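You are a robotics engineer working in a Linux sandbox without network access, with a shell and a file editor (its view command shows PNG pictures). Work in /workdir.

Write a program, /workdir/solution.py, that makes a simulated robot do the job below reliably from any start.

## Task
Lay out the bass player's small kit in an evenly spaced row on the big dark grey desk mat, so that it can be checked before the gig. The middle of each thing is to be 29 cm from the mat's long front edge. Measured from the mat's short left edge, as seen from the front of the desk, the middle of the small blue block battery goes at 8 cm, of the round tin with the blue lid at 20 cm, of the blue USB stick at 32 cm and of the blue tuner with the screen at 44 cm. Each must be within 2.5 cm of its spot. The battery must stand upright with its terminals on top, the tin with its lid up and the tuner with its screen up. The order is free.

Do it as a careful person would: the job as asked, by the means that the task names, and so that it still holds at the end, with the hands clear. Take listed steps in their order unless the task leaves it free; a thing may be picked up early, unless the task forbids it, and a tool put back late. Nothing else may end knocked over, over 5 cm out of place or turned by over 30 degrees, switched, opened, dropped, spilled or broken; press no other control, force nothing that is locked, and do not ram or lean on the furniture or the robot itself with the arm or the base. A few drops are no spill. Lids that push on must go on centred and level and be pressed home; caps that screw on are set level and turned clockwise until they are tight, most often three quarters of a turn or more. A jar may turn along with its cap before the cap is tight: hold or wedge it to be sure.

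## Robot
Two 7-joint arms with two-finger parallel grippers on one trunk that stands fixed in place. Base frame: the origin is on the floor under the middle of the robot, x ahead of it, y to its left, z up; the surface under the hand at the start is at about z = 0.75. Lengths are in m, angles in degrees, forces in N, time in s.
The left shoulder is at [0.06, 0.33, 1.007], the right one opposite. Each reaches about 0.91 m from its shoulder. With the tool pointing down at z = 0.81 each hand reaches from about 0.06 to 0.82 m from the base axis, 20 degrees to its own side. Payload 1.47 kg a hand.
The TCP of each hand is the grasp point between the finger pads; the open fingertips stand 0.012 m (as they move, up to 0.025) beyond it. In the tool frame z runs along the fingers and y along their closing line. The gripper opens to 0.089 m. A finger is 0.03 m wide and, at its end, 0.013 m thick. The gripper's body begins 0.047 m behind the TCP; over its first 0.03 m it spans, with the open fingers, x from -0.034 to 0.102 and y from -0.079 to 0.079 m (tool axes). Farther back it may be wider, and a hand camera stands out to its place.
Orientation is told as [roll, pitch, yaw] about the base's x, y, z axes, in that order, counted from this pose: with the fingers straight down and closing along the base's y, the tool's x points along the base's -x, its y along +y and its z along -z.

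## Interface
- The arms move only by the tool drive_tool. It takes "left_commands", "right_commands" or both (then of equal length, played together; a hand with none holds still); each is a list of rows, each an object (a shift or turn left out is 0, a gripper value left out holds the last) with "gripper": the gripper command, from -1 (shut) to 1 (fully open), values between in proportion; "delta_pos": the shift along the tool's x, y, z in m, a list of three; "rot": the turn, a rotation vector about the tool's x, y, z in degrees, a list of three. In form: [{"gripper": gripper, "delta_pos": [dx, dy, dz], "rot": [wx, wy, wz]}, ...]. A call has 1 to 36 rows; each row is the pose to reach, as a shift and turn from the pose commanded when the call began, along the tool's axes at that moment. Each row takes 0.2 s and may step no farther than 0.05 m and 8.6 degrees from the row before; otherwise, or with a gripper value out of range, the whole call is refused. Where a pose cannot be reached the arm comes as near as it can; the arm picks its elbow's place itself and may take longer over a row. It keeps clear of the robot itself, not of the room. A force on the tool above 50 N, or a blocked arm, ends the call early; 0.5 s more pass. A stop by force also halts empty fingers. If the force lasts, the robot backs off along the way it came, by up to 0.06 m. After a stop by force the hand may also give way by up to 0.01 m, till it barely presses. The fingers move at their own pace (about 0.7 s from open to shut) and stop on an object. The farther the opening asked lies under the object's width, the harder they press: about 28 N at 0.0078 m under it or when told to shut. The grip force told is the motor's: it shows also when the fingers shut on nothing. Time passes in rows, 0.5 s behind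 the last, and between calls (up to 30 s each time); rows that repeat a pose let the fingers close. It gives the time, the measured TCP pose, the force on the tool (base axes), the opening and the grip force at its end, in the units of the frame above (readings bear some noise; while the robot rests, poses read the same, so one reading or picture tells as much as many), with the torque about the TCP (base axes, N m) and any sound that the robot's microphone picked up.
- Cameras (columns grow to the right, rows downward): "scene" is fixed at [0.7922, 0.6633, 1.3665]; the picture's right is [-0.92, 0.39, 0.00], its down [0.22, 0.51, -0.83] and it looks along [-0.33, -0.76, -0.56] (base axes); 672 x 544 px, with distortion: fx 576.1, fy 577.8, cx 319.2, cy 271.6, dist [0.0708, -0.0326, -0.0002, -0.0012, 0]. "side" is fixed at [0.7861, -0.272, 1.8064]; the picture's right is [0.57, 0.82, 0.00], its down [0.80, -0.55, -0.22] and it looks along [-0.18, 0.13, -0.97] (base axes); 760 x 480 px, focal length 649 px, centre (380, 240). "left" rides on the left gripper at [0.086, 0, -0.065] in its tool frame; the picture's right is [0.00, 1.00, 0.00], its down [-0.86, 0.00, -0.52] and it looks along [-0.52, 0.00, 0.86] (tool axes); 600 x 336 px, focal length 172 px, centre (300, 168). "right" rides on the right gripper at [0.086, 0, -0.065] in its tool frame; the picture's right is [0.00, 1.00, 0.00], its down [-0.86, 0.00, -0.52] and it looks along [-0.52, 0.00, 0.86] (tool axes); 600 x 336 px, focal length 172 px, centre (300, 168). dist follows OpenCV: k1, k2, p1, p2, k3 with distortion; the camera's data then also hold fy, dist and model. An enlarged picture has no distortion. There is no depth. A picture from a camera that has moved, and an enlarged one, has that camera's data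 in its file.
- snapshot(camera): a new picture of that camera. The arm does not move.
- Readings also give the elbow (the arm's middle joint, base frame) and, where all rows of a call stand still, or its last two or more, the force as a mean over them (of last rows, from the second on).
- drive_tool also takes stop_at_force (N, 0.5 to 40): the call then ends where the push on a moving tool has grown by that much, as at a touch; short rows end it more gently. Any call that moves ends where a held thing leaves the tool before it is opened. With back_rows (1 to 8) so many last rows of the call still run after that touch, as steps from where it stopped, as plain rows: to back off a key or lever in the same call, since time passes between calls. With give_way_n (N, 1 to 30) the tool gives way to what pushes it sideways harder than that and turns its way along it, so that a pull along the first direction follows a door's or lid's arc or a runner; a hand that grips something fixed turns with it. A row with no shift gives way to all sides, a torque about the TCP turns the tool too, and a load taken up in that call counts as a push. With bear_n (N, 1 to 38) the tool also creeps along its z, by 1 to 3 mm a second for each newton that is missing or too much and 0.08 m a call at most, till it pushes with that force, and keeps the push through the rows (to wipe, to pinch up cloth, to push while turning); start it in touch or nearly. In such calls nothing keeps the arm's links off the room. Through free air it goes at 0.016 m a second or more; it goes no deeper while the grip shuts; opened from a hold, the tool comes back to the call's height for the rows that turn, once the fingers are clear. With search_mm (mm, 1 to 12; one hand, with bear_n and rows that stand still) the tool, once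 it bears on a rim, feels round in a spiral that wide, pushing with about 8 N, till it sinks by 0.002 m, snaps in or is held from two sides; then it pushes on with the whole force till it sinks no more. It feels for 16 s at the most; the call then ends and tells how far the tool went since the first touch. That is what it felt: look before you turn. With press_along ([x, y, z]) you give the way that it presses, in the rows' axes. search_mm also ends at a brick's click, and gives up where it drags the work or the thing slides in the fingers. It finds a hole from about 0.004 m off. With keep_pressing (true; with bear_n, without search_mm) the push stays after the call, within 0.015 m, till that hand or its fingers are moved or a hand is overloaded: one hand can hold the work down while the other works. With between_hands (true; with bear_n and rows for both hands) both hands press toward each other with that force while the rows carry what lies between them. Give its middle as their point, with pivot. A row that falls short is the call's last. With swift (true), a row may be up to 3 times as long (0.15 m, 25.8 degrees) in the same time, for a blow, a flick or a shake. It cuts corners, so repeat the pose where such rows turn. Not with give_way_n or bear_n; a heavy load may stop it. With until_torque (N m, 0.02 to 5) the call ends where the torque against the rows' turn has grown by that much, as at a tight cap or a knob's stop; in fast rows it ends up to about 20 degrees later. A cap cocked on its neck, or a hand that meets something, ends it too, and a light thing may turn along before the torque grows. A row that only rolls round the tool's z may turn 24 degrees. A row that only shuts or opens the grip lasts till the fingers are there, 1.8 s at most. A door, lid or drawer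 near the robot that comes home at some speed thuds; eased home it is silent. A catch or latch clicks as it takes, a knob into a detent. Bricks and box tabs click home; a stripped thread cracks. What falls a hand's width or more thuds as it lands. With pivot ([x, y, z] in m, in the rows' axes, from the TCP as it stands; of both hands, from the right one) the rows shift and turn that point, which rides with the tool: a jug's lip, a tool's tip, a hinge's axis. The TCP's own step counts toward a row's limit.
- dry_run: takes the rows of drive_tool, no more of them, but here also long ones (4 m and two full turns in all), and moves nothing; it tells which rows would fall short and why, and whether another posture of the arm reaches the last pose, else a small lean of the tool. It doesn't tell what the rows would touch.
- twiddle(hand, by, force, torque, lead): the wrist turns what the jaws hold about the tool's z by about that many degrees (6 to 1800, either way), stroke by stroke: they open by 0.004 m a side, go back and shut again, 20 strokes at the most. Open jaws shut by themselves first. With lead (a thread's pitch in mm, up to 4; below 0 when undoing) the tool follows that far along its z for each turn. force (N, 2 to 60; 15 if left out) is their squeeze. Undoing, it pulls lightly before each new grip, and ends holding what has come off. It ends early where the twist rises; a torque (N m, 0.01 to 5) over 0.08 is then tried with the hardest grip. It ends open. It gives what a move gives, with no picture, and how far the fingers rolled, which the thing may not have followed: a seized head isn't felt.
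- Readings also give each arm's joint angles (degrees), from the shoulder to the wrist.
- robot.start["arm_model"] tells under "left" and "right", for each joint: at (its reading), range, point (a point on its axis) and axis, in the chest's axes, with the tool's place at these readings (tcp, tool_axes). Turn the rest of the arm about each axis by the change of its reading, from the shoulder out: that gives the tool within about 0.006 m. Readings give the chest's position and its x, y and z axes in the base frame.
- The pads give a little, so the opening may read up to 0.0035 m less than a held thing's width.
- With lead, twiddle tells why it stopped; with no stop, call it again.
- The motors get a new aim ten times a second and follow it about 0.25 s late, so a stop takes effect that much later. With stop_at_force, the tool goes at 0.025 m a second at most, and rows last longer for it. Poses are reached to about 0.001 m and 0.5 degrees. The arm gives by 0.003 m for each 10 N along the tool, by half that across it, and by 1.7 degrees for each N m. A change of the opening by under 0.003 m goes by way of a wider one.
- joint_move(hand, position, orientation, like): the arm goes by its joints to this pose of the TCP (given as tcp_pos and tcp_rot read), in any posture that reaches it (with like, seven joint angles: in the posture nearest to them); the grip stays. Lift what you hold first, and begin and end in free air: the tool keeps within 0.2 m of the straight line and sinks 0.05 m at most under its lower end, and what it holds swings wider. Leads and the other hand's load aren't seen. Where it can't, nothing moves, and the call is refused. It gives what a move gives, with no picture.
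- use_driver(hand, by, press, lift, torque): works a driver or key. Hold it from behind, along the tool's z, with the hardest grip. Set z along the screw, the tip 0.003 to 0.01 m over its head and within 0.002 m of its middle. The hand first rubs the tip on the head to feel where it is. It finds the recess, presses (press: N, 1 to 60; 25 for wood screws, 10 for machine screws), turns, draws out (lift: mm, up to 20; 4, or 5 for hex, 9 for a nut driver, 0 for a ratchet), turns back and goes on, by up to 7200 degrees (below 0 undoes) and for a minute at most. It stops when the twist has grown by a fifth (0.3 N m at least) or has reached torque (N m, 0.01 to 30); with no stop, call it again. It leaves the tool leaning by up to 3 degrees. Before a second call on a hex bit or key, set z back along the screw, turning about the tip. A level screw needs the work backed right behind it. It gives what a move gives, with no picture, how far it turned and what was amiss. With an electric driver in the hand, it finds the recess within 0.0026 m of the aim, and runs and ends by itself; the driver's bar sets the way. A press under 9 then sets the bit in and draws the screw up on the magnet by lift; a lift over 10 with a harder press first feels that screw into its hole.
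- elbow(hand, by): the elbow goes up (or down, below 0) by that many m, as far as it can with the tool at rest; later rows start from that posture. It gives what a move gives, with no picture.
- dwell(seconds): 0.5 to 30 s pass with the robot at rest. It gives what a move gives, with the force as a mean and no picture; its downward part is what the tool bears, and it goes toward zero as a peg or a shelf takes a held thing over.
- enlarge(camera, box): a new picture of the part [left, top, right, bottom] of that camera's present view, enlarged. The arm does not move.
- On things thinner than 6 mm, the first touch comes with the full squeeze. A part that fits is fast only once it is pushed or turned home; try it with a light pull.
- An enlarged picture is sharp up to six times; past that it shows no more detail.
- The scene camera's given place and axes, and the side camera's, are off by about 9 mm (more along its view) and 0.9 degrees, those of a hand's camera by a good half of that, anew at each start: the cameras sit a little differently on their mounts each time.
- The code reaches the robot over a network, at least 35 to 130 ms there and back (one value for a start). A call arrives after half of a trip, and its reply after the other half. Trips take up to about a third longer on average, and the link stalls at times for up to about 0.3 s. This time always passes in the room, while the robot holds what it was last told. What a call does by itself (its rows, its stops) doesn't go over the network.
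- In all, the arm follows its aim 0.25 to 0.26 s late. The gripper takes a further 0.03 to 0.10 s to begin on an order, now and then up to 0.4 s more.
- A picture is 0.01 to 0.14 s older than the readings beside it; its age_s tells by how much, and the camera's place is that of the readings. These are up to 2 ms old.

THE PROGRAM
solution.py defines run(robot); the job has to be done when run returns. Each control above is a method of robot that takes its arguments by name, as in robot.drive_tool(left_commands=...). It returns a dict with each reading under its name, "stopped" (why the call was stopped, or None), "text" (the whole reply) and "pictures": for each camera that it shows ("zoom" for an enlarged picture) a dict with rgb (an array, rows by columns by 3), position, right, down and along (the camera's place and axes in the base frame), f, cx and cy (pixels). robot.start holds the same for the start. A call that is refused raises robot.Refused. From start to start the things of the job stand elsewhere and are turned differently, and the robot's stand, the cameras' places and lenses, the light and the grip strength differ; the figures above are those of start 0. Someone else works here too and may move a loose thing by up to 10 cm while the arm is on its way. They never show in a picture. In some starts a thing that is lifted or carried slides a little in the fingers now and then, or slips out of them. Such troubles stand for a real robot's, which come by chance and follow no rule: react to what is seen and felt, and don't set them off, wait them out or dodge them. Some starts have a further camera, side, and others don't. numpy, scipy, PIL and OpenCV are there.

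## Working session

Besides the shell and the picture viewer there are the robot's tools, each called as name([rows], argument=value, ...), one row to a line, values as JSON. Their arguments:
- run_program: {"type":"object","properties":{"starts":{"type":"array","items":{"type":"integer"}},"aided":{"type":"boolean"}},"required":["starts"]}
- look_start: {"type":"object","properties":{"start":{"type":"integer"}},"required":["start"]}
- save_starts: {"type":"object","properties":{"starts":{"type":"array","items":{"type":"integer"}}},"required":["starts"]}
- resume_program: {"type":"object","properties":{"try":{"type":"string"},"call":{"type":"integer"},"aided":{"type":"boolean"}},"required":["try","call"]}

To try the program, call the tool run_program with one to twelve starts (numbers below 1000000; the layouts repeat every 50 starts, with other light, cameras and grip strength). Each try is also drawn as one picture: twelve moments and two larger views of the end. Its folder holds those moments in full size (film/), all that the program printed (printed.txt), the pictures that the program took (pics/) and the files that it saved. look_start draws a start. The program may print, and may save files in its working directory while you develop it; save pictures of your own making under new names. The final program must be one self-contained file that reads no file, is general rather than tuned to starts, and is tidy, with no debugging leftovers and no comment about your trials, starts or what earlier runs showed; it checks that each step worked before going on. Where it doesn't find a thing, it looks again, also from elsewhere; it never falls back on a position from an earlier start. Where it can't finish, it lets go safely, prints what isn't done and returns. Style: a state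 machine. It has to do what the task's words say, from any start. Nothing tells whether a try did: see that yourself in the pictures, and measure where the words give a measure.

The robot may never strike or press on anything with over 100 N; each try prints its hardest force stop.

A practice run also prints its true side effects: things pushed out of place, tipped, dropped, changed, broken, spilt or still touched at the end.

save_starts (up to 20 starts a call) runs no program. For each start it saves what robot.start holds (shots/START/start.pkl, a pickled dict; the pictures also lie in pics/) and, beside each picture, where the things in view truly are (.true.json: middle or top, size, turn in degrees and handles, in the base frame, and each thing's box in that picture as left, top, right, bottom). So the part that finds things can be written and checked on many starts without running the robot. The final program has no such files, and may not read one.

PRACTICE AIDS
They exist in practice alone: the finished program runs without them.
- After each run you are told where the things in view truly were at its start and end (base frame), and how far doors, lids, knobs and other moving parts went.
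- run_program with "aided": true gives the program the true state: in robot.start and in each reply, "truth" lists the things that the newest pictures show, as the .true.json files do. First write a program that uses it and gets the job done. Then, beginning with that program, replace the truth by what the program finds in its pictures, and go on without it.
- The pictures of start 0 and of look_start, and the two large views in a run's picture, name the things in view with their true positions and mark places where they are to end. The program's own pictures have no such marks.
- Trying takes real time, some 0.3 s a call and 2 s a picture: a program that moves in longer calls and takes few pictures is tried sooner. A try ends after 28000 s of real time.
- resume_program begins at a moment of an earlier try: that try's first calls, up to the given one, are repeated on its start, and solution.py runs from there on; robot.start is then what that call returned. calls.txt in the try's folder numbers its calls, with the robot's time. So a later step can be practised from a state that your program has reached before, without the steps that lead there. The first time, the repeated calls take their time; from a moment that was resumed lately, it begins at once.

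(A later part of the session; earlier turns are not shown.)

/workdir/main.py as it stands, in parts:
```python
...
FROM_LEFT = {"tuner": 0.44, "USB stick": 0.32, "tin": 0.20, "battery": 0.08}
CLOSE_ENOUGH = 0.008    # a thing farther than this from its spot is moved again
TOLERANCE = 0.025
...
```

```bash
cd /workdir && sed -n 930,1380p main.py
```

```text
        """The hand's poses for a thing at these places and yaws, and their costs for each arm."""
        poses = stance.poses(middles, yaws, self.mat.surface(middles))
        crowding = self.crowding(poses, stance.width)
        return poses, np.array([crowding + self.effort(arm, poses) for arm in self.arms])

    def gap_at(self, stance, pose):
        spare = self.room(carried(pose, hand_outline(stance.width)))
        return min(FULL_GAP, stance.width + 2 * np.clip(0.55 * spare, 0.003, 0.011))

    def stopovers(self, shape):
        """Free, level places where the thing could wait."""
        places = GRID[::12, ::12].reshape(-1, 2)
        margin = shape.radius + 0.01
        room = self.room(at_height(places, self.mat.surface(places) + 0.002)[:, None])
        return places[(room > margin) & (abs(self.mat.inset(places)) > margin)
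                      & (self.mat.from_front(places) > margin)]

    def carry(self, thing, spot):
        """The first trip of the cheapest way to bring a thing to its spot, or None."""
        places = np.r_[[spot], self.stopovers(thing.shape)][:, None]
        yaws = self.mat.yaw + np.arange(0, 360, 15)
        shapes = {thing.shape} | {grip.put.shape for grip in grips_for(thing.shape)}
        grips = {shape: grips_for(shape) for shape in shapes}
        stances = {stance for grip in itertools.chain(*grips.values()) for stance in (grip.pick, grip.put)}
        rated = {stance: self.rate(stance, places, yaws) for stance in stances}
        askew = 0.4 * abs(heading(yaws - self.mat.yaw)[:, 1]) * (not thing.shape.round)

        # The cost of finishing from each place and yaw, with up to two more trips.
        onward = {shape: np.full((len(places), len(yaws)), np.inf) for shape in shapes}
        for shape in shapes:
            footprint = np.array([Thing(shape, spot, yaw, 0).outline() for yaw in yaws])
            fits = self.room(at_height(footprint, self.mat.surface(spot) + 0.002)) > 0.003
            onward[shape][0] = np.where(fits & (not shape.toppled), askew, np.inf)
        for shape, grip in [(shape, grip) for shape in shapes for grip in grips[shape]] * 2:
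            rest = (rated[grip.put][1] + onward[grip.put.shape]).min((1, 2))
            costs = (rated[grip.pick][1] + rest[:, None, None]).min(0) + grip.cost + STOPOVER
            for turn in self.symmetries(grip):
                onward[shape][1:] = np.minimum(onward[shape], np.roll(costs, -turn // 15, 1))[1:]

        detour = 2 * (distance(places, thing.middle) + distance(places, spot))
        best, move = np.inf, None
        for grip in grips[thing.shape]:
            starts, strains = self.rate(grip.pick, thing.middle, thing.yaw + self.symmetries(grip))
            ends, end_costs = rated[grip.put]
            for (a, s), strain in np.ndenumerate(strains + self.handicaps[:, None]):
                arm, turn = self.arms[a], self.symmetries(grip)[s]
                costs = (strain + grip.cost + end_costs[a] + np.roll(onward[grip.put.shape], turn // 15, 1)
                         + detour + 0.002 * abs(arm.twist(ends) - arm.twist(starts[s])))
                p, y = np.unravel_index(costs.argmin(), costs.shape)
                if costs[p, y] < best:
                    best, shape, yaw = costs[p, y], grip.put.shape, yaws[y] - turn
                    result = Thing(shape, places[p, 0] - heading(yaw) * shape.stub / 2, yaw,
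                                   self.mat.surface(places[p, 0]))
                    move = Move(arm, grip, starts[s], ends[p, y], result, strain,
                                (self.gap_at(grip.pick, starts[s]), self.gap_at(grip.put, ends[p, y])))
        return move

    @staticmethod
    def symmetries(grip):
        """The turns of the thing that make no difference to the grip."""
        period = 360 if grip.pick != grip.put else 15 if grip.pick.shape.round else 180
        return np.arange(0, 360, period)

    def slide(self, thing):
        """A short slide under the shut fingertips that makes room to grip a flat thing, or None."""
        if thing.shape.height > 1.5 * thing.shape.width:
            return None
        shifts = np.concatenate([length * heading(np.arange(0, 360, 15)) for length in (0.02, 0.035, 0.05)])
        course = thing.outline() + np.linspace(0, 1, 6)[:, None, None, None] * shifts[:, None]
        room = self.room(at_height(course, thing.base + 0.002))
        free = (room.min(0) >= np.minimum(room[0], 0.004)) & (self.mat.from_front(course[-1]).min(-1) > 0)
        gripping = np.min([self.rate(grip.pick, (thing.middle + shifts)[:, None],
                                     thing.yaw + self.symmetries(grip))[1].min((0, 2)) + grip.cost
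                           for grip in plain_grips(thing.shape)], 0)
        best, move = np.inf, None
        for (arm, handicap), yaw, lean in itertools.product(zip(self.arms, self.handicaps), range(0, 360, 15), LEANS):
            stance = stance_on(replace(thing.shape, width=0.0, height=0.002), 0, lean, 0)
            start = stance.poses(thing.body, yaw, thing.top)
            ends = start + np.pad(shifts, ((0, 0), (0, 3)))
            strain = self.crowding(start, 0) + self.effort(arm, start) + (lean / 20) ** 2 + handicap
            costs = (strain + self.crowding(ends, 0) + self.effort(arm, ends) + gripping
                     + np.where(free, 15 * distance(shifts, 0), np.inf))
            i = costs.argmin()
            if costs[i] < best:
                best = costs[i]
                move = Move(arm, None, start, ends[i], replace(thing, body=thing.body + shifts[i]), 2.5 + best)
        return move

    def route(self, move, start, end):
        """Poses that carry the thing from start to end, round what is in the way or else over it."""
        start, end = move.arm.unwound(start), move.arm.unwound(end)
        points = np.r_[hand_outline(move.grip.pick.width), move.grip.pick.load()]
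        heights = DESK_Z + cv2.dilate(self.heights, disc(0.008 / CELL))
        count = 2 + int(max(distance(start[:2], end[:2]) / 0.02, np.hypot(*(end - start)[3:]) / 7))
        share = np.linspace(0, 1, count)
        sideways = heading(np.degrees(np.arctan2(*(end - start)[1::-1])) + 90)
        best, route = np.inf, None
        for peak, swerve in itertools.product((0.2, 0.35, 0.5, 0.65, 0.8), np.arange(-0.12, 0.13, 0.015)):
            poses = np.linspace(start, end, count)
            poses[:, :2] += np.outer(np.interp(share, [0, peak, 1], [0, swerve, 0]), sideways)
            swept = carried(poses, points)
            overlap = heights[cell_of(swept[..., :2])] - swept[..., 2]
            needed = np.maximum(overlap.max(1) + 0.015, 0.03)
            apart = distance(poses[:, None, :2], poses[:, :2])
            poses = raised(poses, (needed - 0.8 * np.maximum(apart - 0.025, 0)).max(1))
            cost = (distance(poses[1:, :2], poses[:-1, :2]).sum() + 200 * np.maximum(overlap - 0.005, 0).mean()
                    + 5 * needed.mean() + 100 * max(0, MIN_SLACK - move.arm.slack(poses).min()))
            if cost < best:
                best, route = cost, poses
        return route


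# --------------------------------------------------------- the state machine

# Survey viewpoints: the camera's place and height over the desk, the wrist's twist, the lean.
SURVEY = {"left": [(0.52, 0.40, 0.32, 70, 20), (0.68, 0.32, 0.33, -30, 20), (0.55, 0.20, 0.36, -10, 30),
                   (0.72, 0.14, 0.28, 30, 20), (0.60, 0.06, 0.26, -60, 0), (0.42, 0.06, 0.31, 135, 10)],
          "right": [(0.56, -0.48, 0.32, 80, 15), (0.70, -0.32, 0.30, 20, 20), (0.46, -0.22, 0.30, 110, 5),
                    (0.70, -0.10, 0.28, -10, 25), (0.57, 0.02, 0.26, -70, 5), (0.44, -0.02, 0.33, -130, 10)]}
SURVEY_SHIFTS = [(0, 0), (-0.04, 0.07), (-0.02, -0.07), (0.03, 0.03)]      # of each round's viewpoints
LOOK_HEIGHT = 0.235
EASY = 2.5              # a thing that is harder than this to get hold of waits for the others
MAX_LOOKS = 20          # per thing
MAX_TROUBLES = 20


class State(Enum):
    SURVEY = auto()
    CHOOSE = auto()
    LOOK = auto()
    INSPECT = auto()
    SEARCH = auto()
    REACH = auto()
    GRASP = auto()
    CARRY = auto()
    SET_DOWN = auto()
    SLIDE = auto()
    RECOVER = auto()
    REVIEW = auto()
    FINISH = auto()
    END = auto()


class Job:
    """Each state is the method of that name; it returns the state that follows."""

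    def __init__(self, robot):
        self.robot = robot
        self.arms = [Arm(robot, "left"), Arm(robot, "right")]
        self.arm = self.arms[0]     # the one at work
        self.mat = self.clutter = None
        self.things = {}            # by kind
        self.kind = None            # the thing being worked on
        self.fresh = False          # whether the arm at work has just seen it from above
        self.doubted = None         # the thing that seemed from close by to have moved, though it had not
        self.move = None
        self.holding = False
        self.mishaps = []           # (arm, pose) at which a step has failed
        self.replans = 0            # since a hand last went for a thing
        self.looks = Counter()
        self.surveys = 0
        self.reviews = 0
        self.troubles = 0

    def run(self):
        state = State.SURVEY
        while state is not State.END:
            try:
                state = getattr(self, state.name.lower())()
            except (Trouble, self.robot.Refused, ValueError, cv2.error) as trouble:
                print(f"{state.name}: {trouble}")
                self.troubles += 1
                if state is State.FINISH or self.troubles > MAX_TROUBLES + 2:
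                    break
                state = State.RECOVER
        self.report()

    # ---- states

    def survey(self):
        """Calibrate the cameras, measure the mat, find the things and map the clutter."""
        shift = SURVEY_SHIFTS[self.surveys]
        self.surveys += 1
        self.fresh = False
        for arm in self.arms:
            arm.park()
        views = []
        for arm in self.arms:
            self.use(arm)
            for x, y, height, twist, lean in SURVEY[arm.side]:
                place = np.add([x, y], shift)
                arm.view_from(place, height, arm.bearing(place) + 180 + twist, lean)
                views.append(arm.snapshot())
        if not self.mat and calibrate(views):
            self.mat = find_mat(views)
        if self.mat:
            learn_neutral(views, self.mat)
            self.things = find_in_survey(views, self.mat, self.things)
            self.clutter = Clutter(self.mat)
            for view in views:
                self.clutter.add(view, self.things.values())
        return State.CHOOSE

    def choose(self):
        """Take the thing with the farthest spot next, unless it is hemmed in by the others."""
        if len(self.things) < len(SHAPES) and self.surveys < len(SURVEY_SHIFTS):
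            return State.SURVEY
        waiting = [kind for kind in FROM_LEFT
                   if kind in self.things and not self.placed(kind, CLOSE_ENOUGH) and self.looks[kind] < MAX_LOOKS]
        if not waiting:
            return State.REVIEW if self.things else State.FINISH
        options = []
        for kind in sorted(waiting, key=lambda kind: not self.ready(kind, self.arm)):
            planner = self.planner(kind)
            move = planner.carry(self.things[kind], self.mat.spot(kind))
            if move and move.strain < EASY:
                options = [(kind, move)]
                break
            options += [(kind, option) for option in (move, planner.slide(self.things[kind])) if option]
        if not options:
            # A fresh look, from another side each time, may show room where the map has none.
            kind = min(waiting, key=self.looks.get)
            self.take_up(kind, self.nearest_arm(self.things[kind].middle), None)
            return State.LOOK
        kind, move = min(options, key=lambda option: option[1].strain)
        ready = self.ready(kind, move.arm)
        self.replans = 0 if ready else self.replans + 1
        self.take_up(kind, move.arm, move)
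        return State.REACH if ready else State.LOOK

    def look(self):
        """Measure the thing from straight above."""
        before = self.things[self.kind]
        self.looks[self.kind] += 1
        yaw = self.move.start[3] if self.move else self.arm.pose[3] if self.fresh else None
        self.move, self.fresh = None, False
        self.arm.view_from(before.middle, LOOK_HEIGHT, yaw)
        wide = self.arm.snapshot()
        self.observe(wide, 0.15)
        thing = self.things[self.kind]
        if not self.observe(self.arm.close_up(at_height(thing.middle, thing.top), 2.5), 0.06):
            return State.SEARCH
        self.clutter.add(wide, self.things.values())
        shift = distance(self.things[self.kind].body, before.body)
        self.fresh = shift < 0.035
        if shift > 0.003:
            self.doubted = None
        if not self.fresh and self.looks[self.kind] < MAX_LOOKS:
            return State.LOOK
        return State.INSPECT if self.things[self.kind].shape.toppled else State.CHOOSE

    def inspect(self):
        """Look at both ends of the toppled battery, to see which one has the terminals."""
        arm, battery = self.arm, self.things[self.kind]
        sideways = arm.bearing(battery.body) + 180
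        sideways += wrapped(battery.yaw + 90 - sideways, 180)
        ways, marks = [battery, replace(battery, yaw=battery.yaw + 180)], []
        for way in ways:
            arm.view_from(way.place(0.16, 0), 0.2, sideways)
            marks.append(terminal_marks(arm.close_up(at_height(way.body, way.top), 5), way))
        self.things[self.kind] = ways[np.argmax(marks)]
        return State.CHOOSE

    def search(self):
        """The thing is not where it was: look round that place from higher up, ever farther out."""
        last = self.things[self.kind].middle
        for shift in [np.zeros(2), *(0.1 * heading([180, 90, 0, 270])), *(0.22 * heading([90, 180, 270]))]:
            place = np.clip(last + shift, [0.38, -0.55], [0.72, 0.55])
            self.use(self.nearest_arm(place) if distance(shift, 0) > 0.15 else self.arm)
            self.arm.view_from(place, 0.33, lean=20)
            if self.observe(self.arm.snapshot(), 0.2 + distance(shift, 0)):
                self.use(self.nearest_arm(self.things[self.kind].middle))
                return State.LOOK if self.looks[self.kind] < MAX_LOOKS else State.CHOOSE
        del self.things[self.kind]
        return State.CHOOSE

    def reach(self):
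        """Come down to just above the thing, and make sure that it is still there."""
        arm, move, thing = self.arm, self.move, self.things[self.kind]
        if not arm.can_follow([clear_of_desk(move.start), move.start, clear_of_desk(move.end), move.end]):
            self.mishaps += [(arm, move.start), (arm, move.end)]
            raise Trouble(f"the {arm.side} arm cannot make the move planned for the {self.kind}")
        arm.follow([clear_of_desk(move.start)], gap=move.gaps[0])
        if arm.feel_down(raised(move.start, 0.015 + (thing.shape.height if move.grip else 0))):
            self.mishaps.append((arm, move.start))
            raise Trouble(f"the hand met something above the {self.kind}")
        if not move.grip:
            return State.SLIDE
        view = arm.close_up(at_height(thing.middle, thing.top), 1.5)
        if (in_place(view, thing, self.others(), self.mat, 0.004)
                or (self.doubted == self.kind and blue_share(view, thing) > 0.3)):
            self.doubted = None
            return State.GRASP
        self.doubted = self.kind
        return State.LOOK

    def grasp(self):
        arm, move = self.arm, self.move
        if arm.feel_down(move.start):
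            if arm.position[2] > move.start[2] + 0.003:
                self.mishaps.append((arm, move.start))
                raise Trouble(f"a finger met something at the {self.kind}")
            arm.follow([raised(arm.pose, 0.0015)])
        arm.set_gap(max(0.0, move.grip.pick.width - SQUEEZE))
        if not self.well_held():
            self.mishaps.append((arm, move.start))
            raise Trouble(f"the fingers did not close on the {self.kind} as they should")
        self.holding = True
        return State.CARRY

    def carry(self):
        route = self.planner(self.kind).route(self.move, self.arm.pose, self.move.end)
        for poses, step in ((route[:1], 0.015), (route[1:], 0.03)):
            self.arm.follow(poses, step)
            if not self.well_held():
                raise Trouble(f"the {self.kind} has slipped")
        return State.SET_DOWN

    def set_down(self):
        """Lower the thing until it bears, let go and go on to check how it stands."""
        arm, move = self.arm, self.move
        if not arm.feel_down(raised(move.end, 0.012)):
            arm.feel_down(raised(move.end, -0.008), step=0.003)
        arm.set_gap(move.gaps[1])
        self.holding = False
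        self.things[self.kind] = move.result
        self.move, self.fresh, self.mishaps = None, True, []
        return State.LOOK

    def slide(self):
        """Press the shut fingertips lightly on the thing and draw it into the open."""
        arm, move = self.arm, self.move
        if not arm.feel_down(raised(move.start, -0.005), step=0.003) or arm.position[2] > move.start[2] + 0.006:
            raise Trouble(f"the fingertips did not come to rest on the {self.kind}")
        down = -arm.axes[2]
        arm.follow([arm.pose + move.end - move.start], 0.004, bear_n=5, press_along=down.tolist())
        self.things[self.kind] = move.result
        self.move, self.fresh = None, True
        return State.LOOK

    def recover(self):
        """Get the hand free and empty, then look afresh."""
        arm, move = self.arm, self.move
        if self.holding and self.well_held() and move.end is not move.start:
            self.move = replace(move, end=move.start, result=self.things[self.kind], gaps=move.gaps[:1] * 2)
            return State.CARRY
        if self.holding:
            self.holding = False
            self.things[self.kind] = replace(self.things[self.kind], body=arm.position[:2].copy())
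            if arm.gap > move.grip.pick.width - SQUEEZE + 0.003:
                arm.feel_down(raised(arm.pose, min(move.start[2], move.end[2]) - arm.position[2]), step=0.004)
        if move and move.grip:
            arm.set_gap(min(move.gaps))
        self.move, self.fresh = None, False
        if self.troubles > MAX_TROUBLES:
            return State.FINISH
        arm.park()
        if self.kind not in self.things or self.looks[self.kind] >= MAX_LOOKS:
            return State.CHOOSE
        return State.LOOK

    def review(self):
        """Go over the whole row once more; whatever has changed gets a closer look."""
        self.reviews += 1
        if self.reviews > 4:
            return State.FINISH
        middle = np.mean([self.mat.spot(kind) for kind in FROM_LEFT], 0)
        self.use(self.nearest_arm(middle))
        self.arm.view_from(middle, 0.33, self.mat.yaw + 180, lean=20)
        for kind, thing in self.things.items():
            view = self.arm.close_up(at_height(thing.middle, thing.top), 3)
            if self.looks[kind] < MAX_LOOKS and not in_place(view, thing, self.others(kind), self.mat, 0.008):
                self.take_up(kind, self.arm, None)
                return State.LOOK
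        return State.FINISH

    def finish(self):
        for arm in self.arms:
            arm.park()
        return State.END

    # ---- helpers

    def use(self, arm):
        """Make an arm the one at work, with the other one out of its way."""
        if arm is not self.arm:
            self.arm.park()
            self.arm = arm

    def take_up(self, kind, arm, move):
        self.move, self.fresh = None, False
        self.use(arm)
        self.kind, self.move = kind, move

    def nearest_arm(self, xy):
        return min(self.arms, key=lambda arm: distance(arm.shoulder[:2], xy) - 0.1 * (arm is self.arm))

    def others(self, kind=None):
        return [thing for other, thing in self.things.items() if other != (kind or self.kind)]

    def ready(self, kind, arm):
        """Whether the arm could go for the thing without another look."""
        return self.fresh and kind == self.kind and arm is self.arm

    def planner(self, kind):
        # Each change of plan makes the next one dearer, so that close calls do not go to and fro.
        handicaps = np.array([0.0 if self.ready(kind, arm) else 0.8 * self.replans for arm in self.arms])
        return Planner(self.arms, self.mat, self.clutter.heights(self.others(kind)), self.mishaps, handicaps)

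    def well_held(self):
        return abs(self.arm.gap - self.move.grip.pick.width) < 0.0035 and self.arm.squeeze > 5

    def placed(self, kind, tolerance):
        thing = self.things[kind]
        return not thing.shape.toppled and distance(thing.middle, self.mat.spot(kind)) < tolerance

    def observe(self, view, within):
        """Find the thing at work in a view, and any other that has left its place there."""
        seen = False
        for kind in SHAPES:
            before = self.things.get(kind)
            if not before or (kind != self.kind and blue_share(view, before) > 0.5):
                continue
            found = candidates(view, kind, self.others(kind), self.mat, before.middle, within)
            if found:
                best = min(found, key=lambda fit: fit.misfit + 2 * distance(fit.middle, before.middle))
                self.things[kind] = with_details(view, best, before)
                seen |= kind == self.kind
        return seen

    def report(self):
        if not self.mat:
            print("Not done: the mat could not be measured.")
            return
        for kind in FROM_LEFT:
            thing = self.things.get(kind)
            if not thing:
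                print(f"Not done: the {kind} was not found.")
            elif not self.placed(kind, 0.6 * TOLERANCE):
                print(f"Not done: the {kind} is not standing on its spot.")
            elif not thing.face_up:
                print(f"Not done: the {kind} is on its spot, but seems to be upside down.")
            else:
                print(f"The {kind} is {100 * self.mat.from_left(thing.middle):.1f} cm from the mat's left edge"
                      f" and {100 * self.mat.from_front(thing.middle):.1f} cm from its front edge.")


def run(robot):
    Job(robot).run()
```

```bash
cd /workdir && cat /tmp/sum.py && python /tmp/sum.py runs/015_start15* runs/015_start21* runs/015_start23* | cut -c1-220
```

```text
import sys,re,glob,numpy as np
for d in sys.argv[1:]:
    print('==',d); out=[]; E=[]
    for l in open(d+'/log.txt'):
        l=l.rstrip()
        if l.startswith('  plan'):
            m=re.match(r'  plan (.*?) (left|right) \[(.*?)\] \[(.*?)\] strain (\S+) (\[.*?\]) (\w*)',l); a,b=[np.array(x.split(),float) for x in (m[3],m[4])]
            last='%s %s (%.3f,%.3f) y%d l%d -> (%.3f,%.3f) y%d l%d s%s %s'%(m[1],m[2][0],*a[:2],a[3]%360,a[4],*b[:2],b[3]%360,b[4],m[5],m[7])
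        elif l.startswith(('GRASP','SLIDE')): out.append(('  ' if l[0]=='G' else '  ')+last)
        elif l.startswith(('SEARCH','RECOVER','REVIEW')) or 'TROUBLE' in l or 'OUT OF' in l or 'REFUSED' in l or ' dry' in l or 'marks' in l: out.append('    '+l.strip()[:150])
        elif l.startswith('  est') and 'err' in l:
            m=re.search(r'est (.*?) \[.* h (\S+) misfit (\S+) (\w+) err \[(.*?)\] (\S+) tilt (\S+)',l); e=np.array(m[5].split(),float); E.append(abs(e).max())
            if abs(e).max()>3.5 or (abs(int(m[6]))>6 and m[1]!='tin') or m[4]!='True' or float(m[7])>2 or float(m[3])>.7: out.append('      '+l.strip())
        elif l.startswith('  mat'): out.append(l[:75])
    T=open(d+'/log.txt').read()
    print('\n'.join(out)); print('  looks',T.count('\nLOOK'),'reach',T.count('\nREACH'),'grasp',T.count('\nGRASP'),'median err',np.median(E) if E else '', 'min j6',min(int(m.split()[5]) for m in re.findall(r'gap \S+ \S+ \[(.*?)\]',T)))
== runs/015_start15
  mat Mat(corner=array([0.33999236, 0.03542459]), yaw=np.float64(-1.2548020
      est battery [0.63   0.2006] 86 h 0.045 misfit 0.33 False err [0.  0.6] -4 tilt 0
  tin l (0.599,0.320) y210 l20 -> (0.618,-0.167) y163 l20 s0.0 
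  battery l (0.630,0.198) y269 l10 -> (0.618,-0.048) y178 l10 s0.2 
  tuner r (0.458,0.314) y270 l20 -> (0.614,-0.408) y178 l20 s0.1 
  USB stick l (0.648,0.119) y180 l0 -> (0.614,0.110) y180 l0 s3.2 SLIDE
    TROUBLE the fingertips did not come to rest on the USB stick
    RECOVER USB stick left
  USB stick l (0.647,0.205) y180 l0 -> (0.627,0.205) y180 l0 s3.1 SLIDE
  USB stick l (0.628,0.197) y89 l0 -> (0.560,-0.088) y58 l0 s0.3 
  USB stick r (0.560,-0.089) y238 l0 -> (0.618,-0.288) y178 l0 s0.0 
    REVIEW USB stick right
  looks 14 reach 7 grasp 5 median err 0.4 min j6 8
== runs/015_start21
  mat Mat(corner=array([ 0.38977513, -0.01692168]), yaw=np.float64(-1.07201
      est battery [0.6759 0.1965] 72 h 0.045 misfit 0.61 True err [ 0.9 -1.5] 19 tilt 0
  tuner r (0.523,0.280) y270 l20 -> (0.666,-0.460) y178 l20 s0.3 
  USB stick l (0.624,0.134) y83 l10 -> (0.608,-0.063) y73 l10 s0.6 
    TROUBLE stopped in row 8 (left hand): the held thing left the tool; the commanded pose is now the measured one
    RECOVER USB stick left
  USB stick l (0.627,0.105) y84 l0 -> (0.608,-0.064) y73 l0 s0.7 
  USB stick r (0.608,-0.064) y254 l0 -> (0.669,-0.340) y178 l0 s0.0 
  tin l (0.649,0.271) y135 l30 -> (0.669,-0.219) y148 l30 s0.0 
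  battery l (0.673,0.196) y233 l20 -> (0.669,-0.100) y178 l20 s0.1 
    REVIEW battery left
  looks 15 reach 7 grasp 6 median err 0.9 min j6 11
== runs/015_start23
  mat Mat(corner=array([0.39074517, 0.03367801]), yaw=np.float64(-1.1927963
      est battery [0.6934 0.2496] 52 h 0.045 misfit 0.30 False err [ 0.4 -0.4] 0 tilt 0
  tuner l (0.557,0.326) y270 l10 -> (0.631,-0.065) y208 l10 s1.7 
    TROUBLE the tuner has slipped
    RECOVER tuner left
  tuner l (0.558,0.332) y92 l20 -> (0.633,-0.062) y73 l20 s1.7 
    TROUBLE stopped in row 5 (left hand): the held thing left the tool; the commanded pose is now the measured one
    RECOVER tuner left
  tuner l (0.556,0.331) y93 l20 -> (0.633,-0.062) y73 l20 s1.2 
  tuner r (0.633,-0.064) y253 l0 -> (0.668,-0.409) y178 l0 s0.0 
  USB stick l (0.680,0.099) y90 l0 -> (0.632,-0.016) y88 l0 s0.4 
  USB stick r (0.634,-0.015) y268 l0 -> (0.669,-0.289) y178 l0 s0.1 
  tin l (0.649,0.320) y165 l20 -> (0.669,-0.169) y148 l20 s0.0 
  battery l (0.692,0.248) y232 l20 -> (0.670,-0.049) y178 l20 s0.5 
    REVIEW battery left
  looks 14 reach 8 grasp 8 median err 0.5 min j6 12
```

```bash
cd /workdir && ls runs/ | tail -15; ls runs/015_start21*/; cat build.sh; cat dev/z_log.py
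```

```text
013_start9
014_start11
014_start12
014_start14
014_start9
015_start15
015_start16
015_start17
015_start18
015_start19
015_start20
015_start21
015_start23
015_start24
015_start25
00_survey_left.pkl
01_survey_left.pkl
02_survey_left.pkl
03_survey_left.pkl
04_survey_left.pkl
05_survey_left.pkl
06_survey_right.pkl
07_survey_right.pkl
08_survey_right.pkl
09_survey_right.pkl
10_survey_right.pkl
11_survey_right.pkl
12_look_right.pkl
13_look_right.pkl
14_reach_right.pkl
15_look_right.pkl
16_look_right.pkl
17_look_right.pkl
18_look_right.pkl
19_reach_right.pkl
20_look_right.pkl
21_look_right.pkl
22_look_right.pkl
23_look_right.pkl
24_look_left.pkl
25_look_left.pkl
26_reach_left.pkl
27_look_left.pkl
28_look_left.pkl
29_look_left.pkl
30_look_left.pkl
31_reach_left.pkl
32_look_left.pkl
33_look_left.pkl
34_look_right.pkl
35_look_right.pkl
36_reach_right.pkl
37_look_right.pkl
38_look_right.pkl
39_look_left.pkl
40_look_left.pkl
41_reach_left.pkl
42_look_left.pkl
43_look_left.pkl
44_look_left.pkl
45_look_left.pkl
46_reach_left.pkl
47_look_left.pkl
48_look_left.pkl
49_review_right.pkl
50_review_right.pkl
51_review_right.pkl
52_review_right.pkl
calls.txt
clutter.pk
film
film.png
log.txt
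map.png
pics
printed.txt
solution.py
#!/bin/bash
cd /workdir; cat src/[a-x]_*.py > main.py
if [ "$1" = clean ]; then cp main.py solution.py; else cat main.py dev/z_log.py $1 > solution.py; fi
python -m py_compile solution.py; python -m pyflakes main.py 2>/dev/null; wc -l main.py


# ======================= development wrapper =======================
import pickle, time, traceback
LOG=open('log.txt','w')
NAME={'chromatic tuner':'tuner','pick tin':'tin','usb stick':'USB stick','block battery':'battery'}
def log(*a): print(*a,file=LOG,flush=True)
class Proxy:
    def __init__(s,r): s.r=r; s.start=r.start; s.Refused=r.Refused; s.n=0; s.truth={}; s.state=''; s.job=None; s.clock=0
    def __getattr__(s,name):
        def call(**k):
            try: L=getattr(s.r,name)(**k)
            except s.Refused as e: log('   REFUSED',name,e); raise
            t=L.get('truth'); t=t['things'] if isinstance(t,dict) else t
            if name in('snapshot','enlarge'):
                s.truth.update({NAME.get(x['name'],x['name']):x for x in t or []})
                j=s.job; a=j.arm
                pickle.dump(dict(pic=list(L['pictures'].values())[0],hand=k['camera'],p=a.position,R=a.axes,truth=t,kind=j.kind,things={n:(SHAPES[n].index(x.shape),x.body,x.yaw,x.base) for n,x in j.things.items()},mount=a.camera.mount,neutral=a.camera.neutral,mat=j.mat and (j.mat.corner,j.mat.yaw)),open('%02d_%s_%s.pkl'%(s.n,s.state,k['camera']),'wb')); log('   pic',s.n); s.n+=1
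            elif name=='dry_run':
                if 'fall short' in L['text']: log('   dry',L['text'])
            else:
                h=k.get('hand') or ('left' if 'left_commands' in k else 'right'); s.clock=L['clock']
                log('   ',name[:5],h[0],L['clock'],len(k.get(h+'_commands',[])),L[h+'_tcp_pos'],np.round(L[h+'_tcp_rot']).astype(int),'F',L[h+'_contact_force'],'gap',L[h+'_finger_gap'],L[h+'_grip_force'],np.round(L[h+'_joint angles']).astype(int),(L['stopped'] or '')[:90],'OUT OF REACH' if 'out of reach' in L['text'] else '',' '.join(l for l in L['text'].split('\n') if 'sound' in l or 'heard' in l))
            return L
        return call
def traced(name):
    f=getattr(Job,name)
    def g(self):
        P=self.robot; P.state=name; P.job=self; t=time.process_time(); log(name.upper(),self.kind,self.arm.side)
        try: r=f(self)
        except Trouble as e: log('  TROUBLE',e); raise
        k=self.kind
        if name=='survey' and self.mat:
            log('  mat',self.mat,[(a.camera.mount.round(4),a.camera.neutral) for a in self.arms])
            cv2.imwrite('map.png',cv2.applyColorMap(np.uint8(np.clip(self.clutter.heights(self.things.values())/.075,0,1)*255),cv2.COLORMAP_VIRIDIS)[::-1,::-1])
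        for k in (self.things if name=='survey' else [k] if name in('look','search','inspect') and k in self.things else []):
            x=self.things[k]; T=P.truth.get(k)
            log('  est',k,x.middle.round(4),round(wrapped(x.yaw)),'h',x.shape.height,'misfit %.2f'%x.misfit,x.face_up,*(['err',((x.middle-T['centre'][:2])*1e3).round(1),round(wrapped(x.yaw-T['yaw'],360 if x.shape.stub else 180)),'tilt',T['tilt']] if T else []))
        if name=='choose' and self.move:
            m=self.move; log('  plan',self.kind,m.arm.side,m.start.round(3),m.end.round(3),'strain %.1f'%m.strain,np.round(m.gaps,3),'' if m.grip else 'SLIDE','cpu %.1f'%(time.process_time()-t))
        if name=='finish':
            pickle.dump((self.clutter.seen.astype('f2'),self.clutter.free.astype('f2')),open('clutter.pk','wb')) if self.clutter else 0
        return r
    setattr(Job,name,g)
for st in State:
    if st is not State.END: traced(st.name.lower())
def run(robot):
    np.set_printoptions(suppress=True,linewidth=200)
    Job(Proxy(robot)).run()
```

```bash
cd /workdir && tail -42 runs/015_start21/log.txt | cut -c1-200; cat runs/015_start21/printed.txt; for d in runs/015_start*; do echo $d; grep 'cm from' $d/printed.txt | awk '{for(i=1;i<=NF;i++) if($i=="cm") printf "%s ",$(i-1); printf "| "}'; echo; done
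```

```text
   pic 42
   pic 43
  est tin [ 0.6707 -0.2197] 0 h 0.023 misfit 0.28 True err [-0.3 -0.7] 77 tilt 0
CHOOSE tin left
  plan battery left [  0.675   0.195   0.786 252.378  20.   ] [  0.669  -0.1     0.791 178.928  20.   ] strain 0.6 [0.033 0.04 ]  cpu 2.4
LOOK battery left
    drive l 266.9 15 [0.656, 0.1323, 0.8998] [   0   15 -108] F [-0.3, 0.1, -0.1] gap 0.089 0.1 [ 52  42 -41  80  12  67  86]   
   pic 44
   pic 45
  est battery [0.6747 0.1975] 53 h 0.045 misfit 0.08 True err [-0.3 -0.5] 0 tilt 0
CHOOSE battery left
  plan battery left [  0.673   0.196   0.786 233.439  20.   ] [  0.669  -0.1     0.791 178.928  20.   ] strain 0.1 [0.04 0.04]  cpu 2.5
REACH battery left
    drive l 271.6 4 [0.6728, 0.1952, 0.8648] [   0   20 -126] F [1.5, 0.2, -0.1] gap 0.0391 0.0 [ 50  39 -40  94   7  48  68]   
    drive l 273.1 3 [0.6735, 0.1958, 0.8461] [   0   20 -127] F [0.8, 0.5, -0.1] gap 0.0391 0.0 [ 49  40 -39  95   7  46  67]   
   pic 46
GRASP battery left
    drive l 276.4 7 [0.6735, 0.1968, 0.7855] [   0   20 -127] F [-0.8, -0.4, -1.1] gap 0.0391 0.0 [ 47  46 -36  96   9  39  68]   
    drive l 278.2 4 [0.6735, 0.1968, 0.7857] [   0   20 -126] F [0.5, 0.3, 0.4] gap 0.0173 27.4 [ 47  46 -36  96   9  39  68]   
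CARRY battery left
    drive l 279.9 4 [0.6738, 0.1971, 0.8154] [   0   20 -126] F [-0.3, -0.4, 0.3] gap 0.0173 27.9 [ 48  43 -38  95   8  42  68]   
    drive l 283.7 16 [0.6683, -0.0988, 0.8214] [  0  20 179] F [-0.8, -0.1, -0.3] gap 0.0173 28.0 [ 49  55 -18  67   3  44  37]   
SET_DOWN battery left
    drive l 285.4 3 [0.669, -0.0992, 0.8044] [  0  20 179] F [0.5, -0.8, 0.2] gap 0.0173 28.0 [ 49  57 -18  66   4  42  38] stopped in row 3 (left hand): the force on the tool changed by as much as wa
    drive l 286.9 4 [0.669, -0.0992, 0.8044] [  0  20 179] F [-0.4, -0.8, 0.6] gap 0.0397 0.1 [ 49  57 -18  66   4  42  38]   
LOOK battery left
    drive l 288.4 4 [0.6704, -0.098, 0.8636] [  0  20 179] F [-0.2, -0.5, -0.3] gap 0.0397 0.0 [ 49  52 -19  65   3  48  37]   
    drive l 289.6 3 [0.6052, -0.0978, 0.8985] [  0  15 179] F [-1.0, -0.3, 0.6] gap 0.0888 0.0 [ 53  40 -18  77   2  52  38]   
   pic 47
   pic 48
  est battery [ 0.6776 -0.1   ] -1 h 0.045 misfit 0.15 True err [-0.4 -1. ] 0 tilt 0
CHOOSE battery left
REVIEW battery left
    drive l 291.8 4 [0.6056, -0.0981, 1.0002] [  0  15 179] F [0.1, 1.0, 0.1] gap 0.0888 0.1 [ 52  38 -18  64   2  67  37]   
    joint l 294.4 0 [0.5194, 0.6201, 1.0501] [   0    0 -148] F [-0.6, 0.2, 0.1] gap 0.0888 0.1 [-30  13  -3  87   1  80  -1]   
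    drive r 297.0 10 [0.6116, -0.2778, 0.9899] [  0  20 179] F [0.5, 0.1, -0.1] gap 0.0888 0.1 [-11   2  17 117  -4  41  10]   
   pic 49
   pic 50
   pic 51
   pic 52
FINISH battery right
    joint r 300.2 0 [0.5209, -0.6184, 1.049] [  0   0 148] F [-0.2, 1.0, -0.7] gap 0.0888 0.0 [-30  13  -2  87   0  80   0]   
CARRY: stopped in row 8 (left hand): the held thing left the tool; the commanded pose is now the measured one
The tuner is 43.9 cm from the mat's left edge and 28.6 cm from its front edge.
The USB stick is 31.8 cm from the mat's left edge and 28.8 cm from its front edge.
The tin is 19.7 cm from the mat's left edge and 28.5 cm from its front edge.
The battery is 7.8 cm from the mat's left edge and 28.9 cm from its front edge.
runs/015_start15
43.6 28.5 | 31.7 28.6 | 19.7 28.4 | 7.8 28.2 | 
runs/015_start16
43.6 28.5 | 31.5 28.1 | 19.8 28.2 | 7.8 28.2 | 
runs/015_start17
43.6 28.7 | 31.7 28.5 | 19.7 28.5 | 7.7 28.2 | 
runs/015_start18
43.7 28.7 | 31.9 28.5 | 19.8 28.4 | 7.8 28.5 | 
runs/015_start19
43.9 28.7 | 31.7 28.5 | 19.8 28.3 | 7.8 28.1 | 
runs/015_start20
43.9 28.9 | 31.8 28.8 | 19.7 28.4 | 7.8 28.2 | 
runs/015_start21
43.9 28.6 | 31.8 28.8 | 19.7 28.5 | 7.8 28.9 | 
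runs/015_start23
43.8 28.7 | 31.7 28.6 | 19.6 28.4 | 7.5 28.5 | 
runs/015_start24
43.7 28.8 | 31.8 28.5 | 19.7 28.3 | 7.7 28.2 | 
runs/015_start25
43.8 28.8 | 31.8 28.6 | 19.8 28.4 | 7.7 28.3 | 
```

```bash
cd /workdir && grep -n -A22 '^SLIDE' runs/015_start15/log.txt | head -50 | cut -c1-200; grep -n -B14 '^SLIDE' runs/015_start15/log.txt | head -16 | cut -c1-200
```

```text
149:SLIDE USB stick left
150-    drive l 213.2 8 [0.6486, 0.1179, 0.7787] [  0   0 180] F [-0.6, 0.3, 0.3] gap 0.0001 19.3 [  2  46  24  87 -21  52  32]   
151-  TROUBLE the fingertips did not come to rest on the USB stick
152-RECOVER USB stick left
153-    drive l 214.9 6 [0.6475, 0.1189, 0.8623] [   0    0 -180] F [-0.6, -0.4, 0.1] gap 0.0001 19.8 [  1  38  25  84 -18  61  30]   
154-    drive l 216.5 5 [0.6465, 0.1179, 1.0026] [   0    0 -180] F [0.6, -0.3, 0.0] gap 0.0001 19.5 [  2  34  28  68 -16  82  28]   
155-    joint l 218.1 0 [0.5191, 0.6212, 1.0508] [   0    0 -148] F [-0.1, 0.9, 0.8] gap 0.0001 19.5 [-36  13   4  87  -1  80   0]   
156-LOOK USB stick left
157-    drive l 221.5 14 [0.5858, 0.134, 0.8971] [  0  15 160] F [0.2, 0.6, 0.4] gap 0.0888 0.1 [ -5  14  26 118 -11  35   8]   
158-   pic 31
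159-   pic 32
160-  est USB stick [0.6471 0.1978] -90 h 0.009 misfit 0.13 True err [ 0.1 -0.2] 0 tilt 0
161-LOOK USB stick left
162-    drive l 223.6 3 [0.5828, 0.211, 0.8992] [  0  15 167] F [-0.2, 0.7, 0.0] gap 0.0888 0.1 [-10   9  23 124  -7  34   5]   
163-   pic 33
164-   pic 34
165-  est USB stick [0.6467 0.1981] -90 h 0.009 misfit 0.19 True err [-0.3  0.1] 0 tilt 0
166-CHOOSE USB stick left
167-  plan USB stick left [  0.647   0.205   0.784 180.      0.   ] [  0.627   0.205   0.784 180.      0.   ] strain 3.1 [0. 0.] SLIDE cpu 2.4
168-REACH USB stick left
169-    drive l 228.2 4 [0.6474, 0.2026, 0.8581] [  0   0 180] F [-0.3, -0.8, 1.1] gap 0.0001 19.6 [ -3  33  18  92 -12  57  19]   
170-    drive l 231.4 8 [0.6464, 0.2044, 0.797] [  0   0 180] F [0.4, 0.4, -0.2] gap 0.0001 19.8 [ -2  38  17  95 -13  50  20]   
171:SLIDE USB stick left
172-    drive l 233.4 8 [0.6467, 0.2051, 0.7833] [  0   0 180] F [0.2, -0.6, 0.9] gap 0.0001 19.3 [ -2  39  16  95 -14  48  20] stopped in row 7 (left hand): the force on the tool changed by as much a
173-    drive l 235.4 7 [0.6294, 0.2046, 0.7833] [  0   0 180] F [1.4, 0.0, 5.1] gap 0.0001 17.6 [ -2  36  16 100 -14  46  21]   
174-LOOK USB stick left
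175-    drive l 237.0 5 [0.6267, 0.2051, 0.8571] [  0   0 180] F [-0.6, 0.0, -0.4] gap 0.0001 19.7 [ -3  29  18  98 -10  55  19]   
176-    drive l 238.4 4 [0.5579, 0.2, 0.8995] [  0  15 180] F [0.8, -0.1, 0.6] gap 0.0882 0.1 [ -4   5  20 128 -10  33  23]   
177-   pic 35
178-   pic 36
179-  est USB stick [0.6282 0.1974] -90 h 0.009 misfit 0.22 True err [0.2 0.4] 0 tilt 0
180-CHOOSE USB stick left
181-  plan USB stick left [  0.628   0.197   0.777 449.792   0.   ] [ 0.56  -0.088  0.782 58.745  0.   ] strain 0.3 [0.04 0.04]  cpu 1.0
182-REACH USB stick left
183-    drive l 243.8 14 [0.6276, 0.1979, 0.8579] [ 0  0 90] F [0.1, 0.0, -0.9] gap 0.04 0.2 [-10  31  27  97 -16  56 -67]   
184-    drive l 247.0 7 [0.6276, 0.197, 0.7982] [ 0  0 90] F [0.9, -0.3, 0.4] gap 0.04 0.1 [ -8  36  25  99 -19  49 -65]   
185-   pic 37
186-GRASP USB stick left
187-    drive l 249.0 4 [0.6275, 0.1982, 0.7761] [ 0  0 90] F [-0.4, -0.4, 0.0] gap 0.04 0.1 [ -8  38  24 100 -20  46 -64]   
188-    drive l 250.8 4 [0.6275, 0.1981, 0.7761] [ 0  0 90] F [0.2, 0.0, 0.8] gap 0.0178 23.5 [ -8  38  24 100 -20  46 -64]   
189-CARRY USB stick left
190-    drive l 252.4 4 [0.6271, 0.1971, 0.8058] [ 0  0 90] F [-0.1, 0.6, -0.2] gap 0.0178 23.5 [ -8  35  25  99 -19  50 -65]   
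191-    drive l 256.2 16 [0.56, -0.0898, 0.8097] [ 0  0 59] F [0.0, 0.0, -0.5] gap 0.0178 23.9 [ 19  51  32  75 -28  62 -66]   
192-SET_DOWN USB stick left
193-    drive l 257.7 3 [0.5598, -0.0895, 0.7917] [ 0  0 59] F [0.6, -1.0, 0.0] gap 0.0178 24.0 [ 19  52  32  76 -29  60 -66]   
135-CHOOSE tuner right
136-    drive r 198.8 4 [0.5498, -0.4047, 1.0032] [  0  15 179] F [1.2, 0.4, -0.2] gap 0.0891 0.1 [-18  -7   9 123   4  49 -11]   
137-    joint r 200.3 0 [0.5196, -0.6201, 1.0503] [  0   0 148] F [1.1, -0.4, 0.3] gap 0.0891 0.0 [-29  13  -4  87   1  80   0]   
138-  plan USB stick left [  0.648   0.118   0.784 180.      0.   ] [  0.614   0.109   0.784 180.      0.   ] strain 3.3 [0. 0.] SLIDE cpu 2.1
139-LOOK USB stick left
140-    drive l 204.0 15 [0.5808, 0.1142, 0.8983] [   0   15 -180] F [-0.2, 0.5, -0.4] gap 0.0888 0.0 [ -1  15  26 116 -21  38  39]   
141-   pic 29
142-   pic 30
143-  est USB stick [0.6481 0.1121] -90 h 0.009 misfit 0.19 True err [0.1 0.1] 0 tilt 0
144-CHOOSE USB stick left
145-  plan USB stick left [  0.648   0.119   0.784 180.      0.   ] [  0.614   0.11    0.784 180.      0.   ] strain 3.2 [0. 0.] SLIDE cpu 1.5
146-REACH USB stick left
147-    drive l 207.8 4 [0.6492, 0.1202, 0.8596] [   0    0 -180] F [-0.5, -1.3, 1.0] gap 0.0001 20.2 [  0  39  26  84 -19  62  30]   
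148-    drive l 211.0 8 [0.647, 0.1172, 0.7992] [   0    0 -180] F [0.9, -0.4, -0.6] gap 0.0001 19.4 [  1  43  24  87 -20  54  32]   
149:SLIDE USB stick left
--
```

```bash
cd /workdir && sed -i 's/^CLOSE_ENOUGH = 0.008 /CLOSE_ENOUGH = 0.006 /' src/a_head.py && ./build.sh clean && cmp main.py solution.py && grep -n 'CLOSE_ENOUGH' solution.py && grep -n -i -E 'truth|pickle|open\(|imwrite|start [0-9]|debug' solution.py
```

```text
1378 main.py
25:CLOSE_ENOUGH = 0.006    # a thing farther than this from its spot is moved again
1138:                   if kind in self.things and not self.placed(kind, CLOSE_ENOUGH) and self.looks[kind] < MAX_LOOKS]
```

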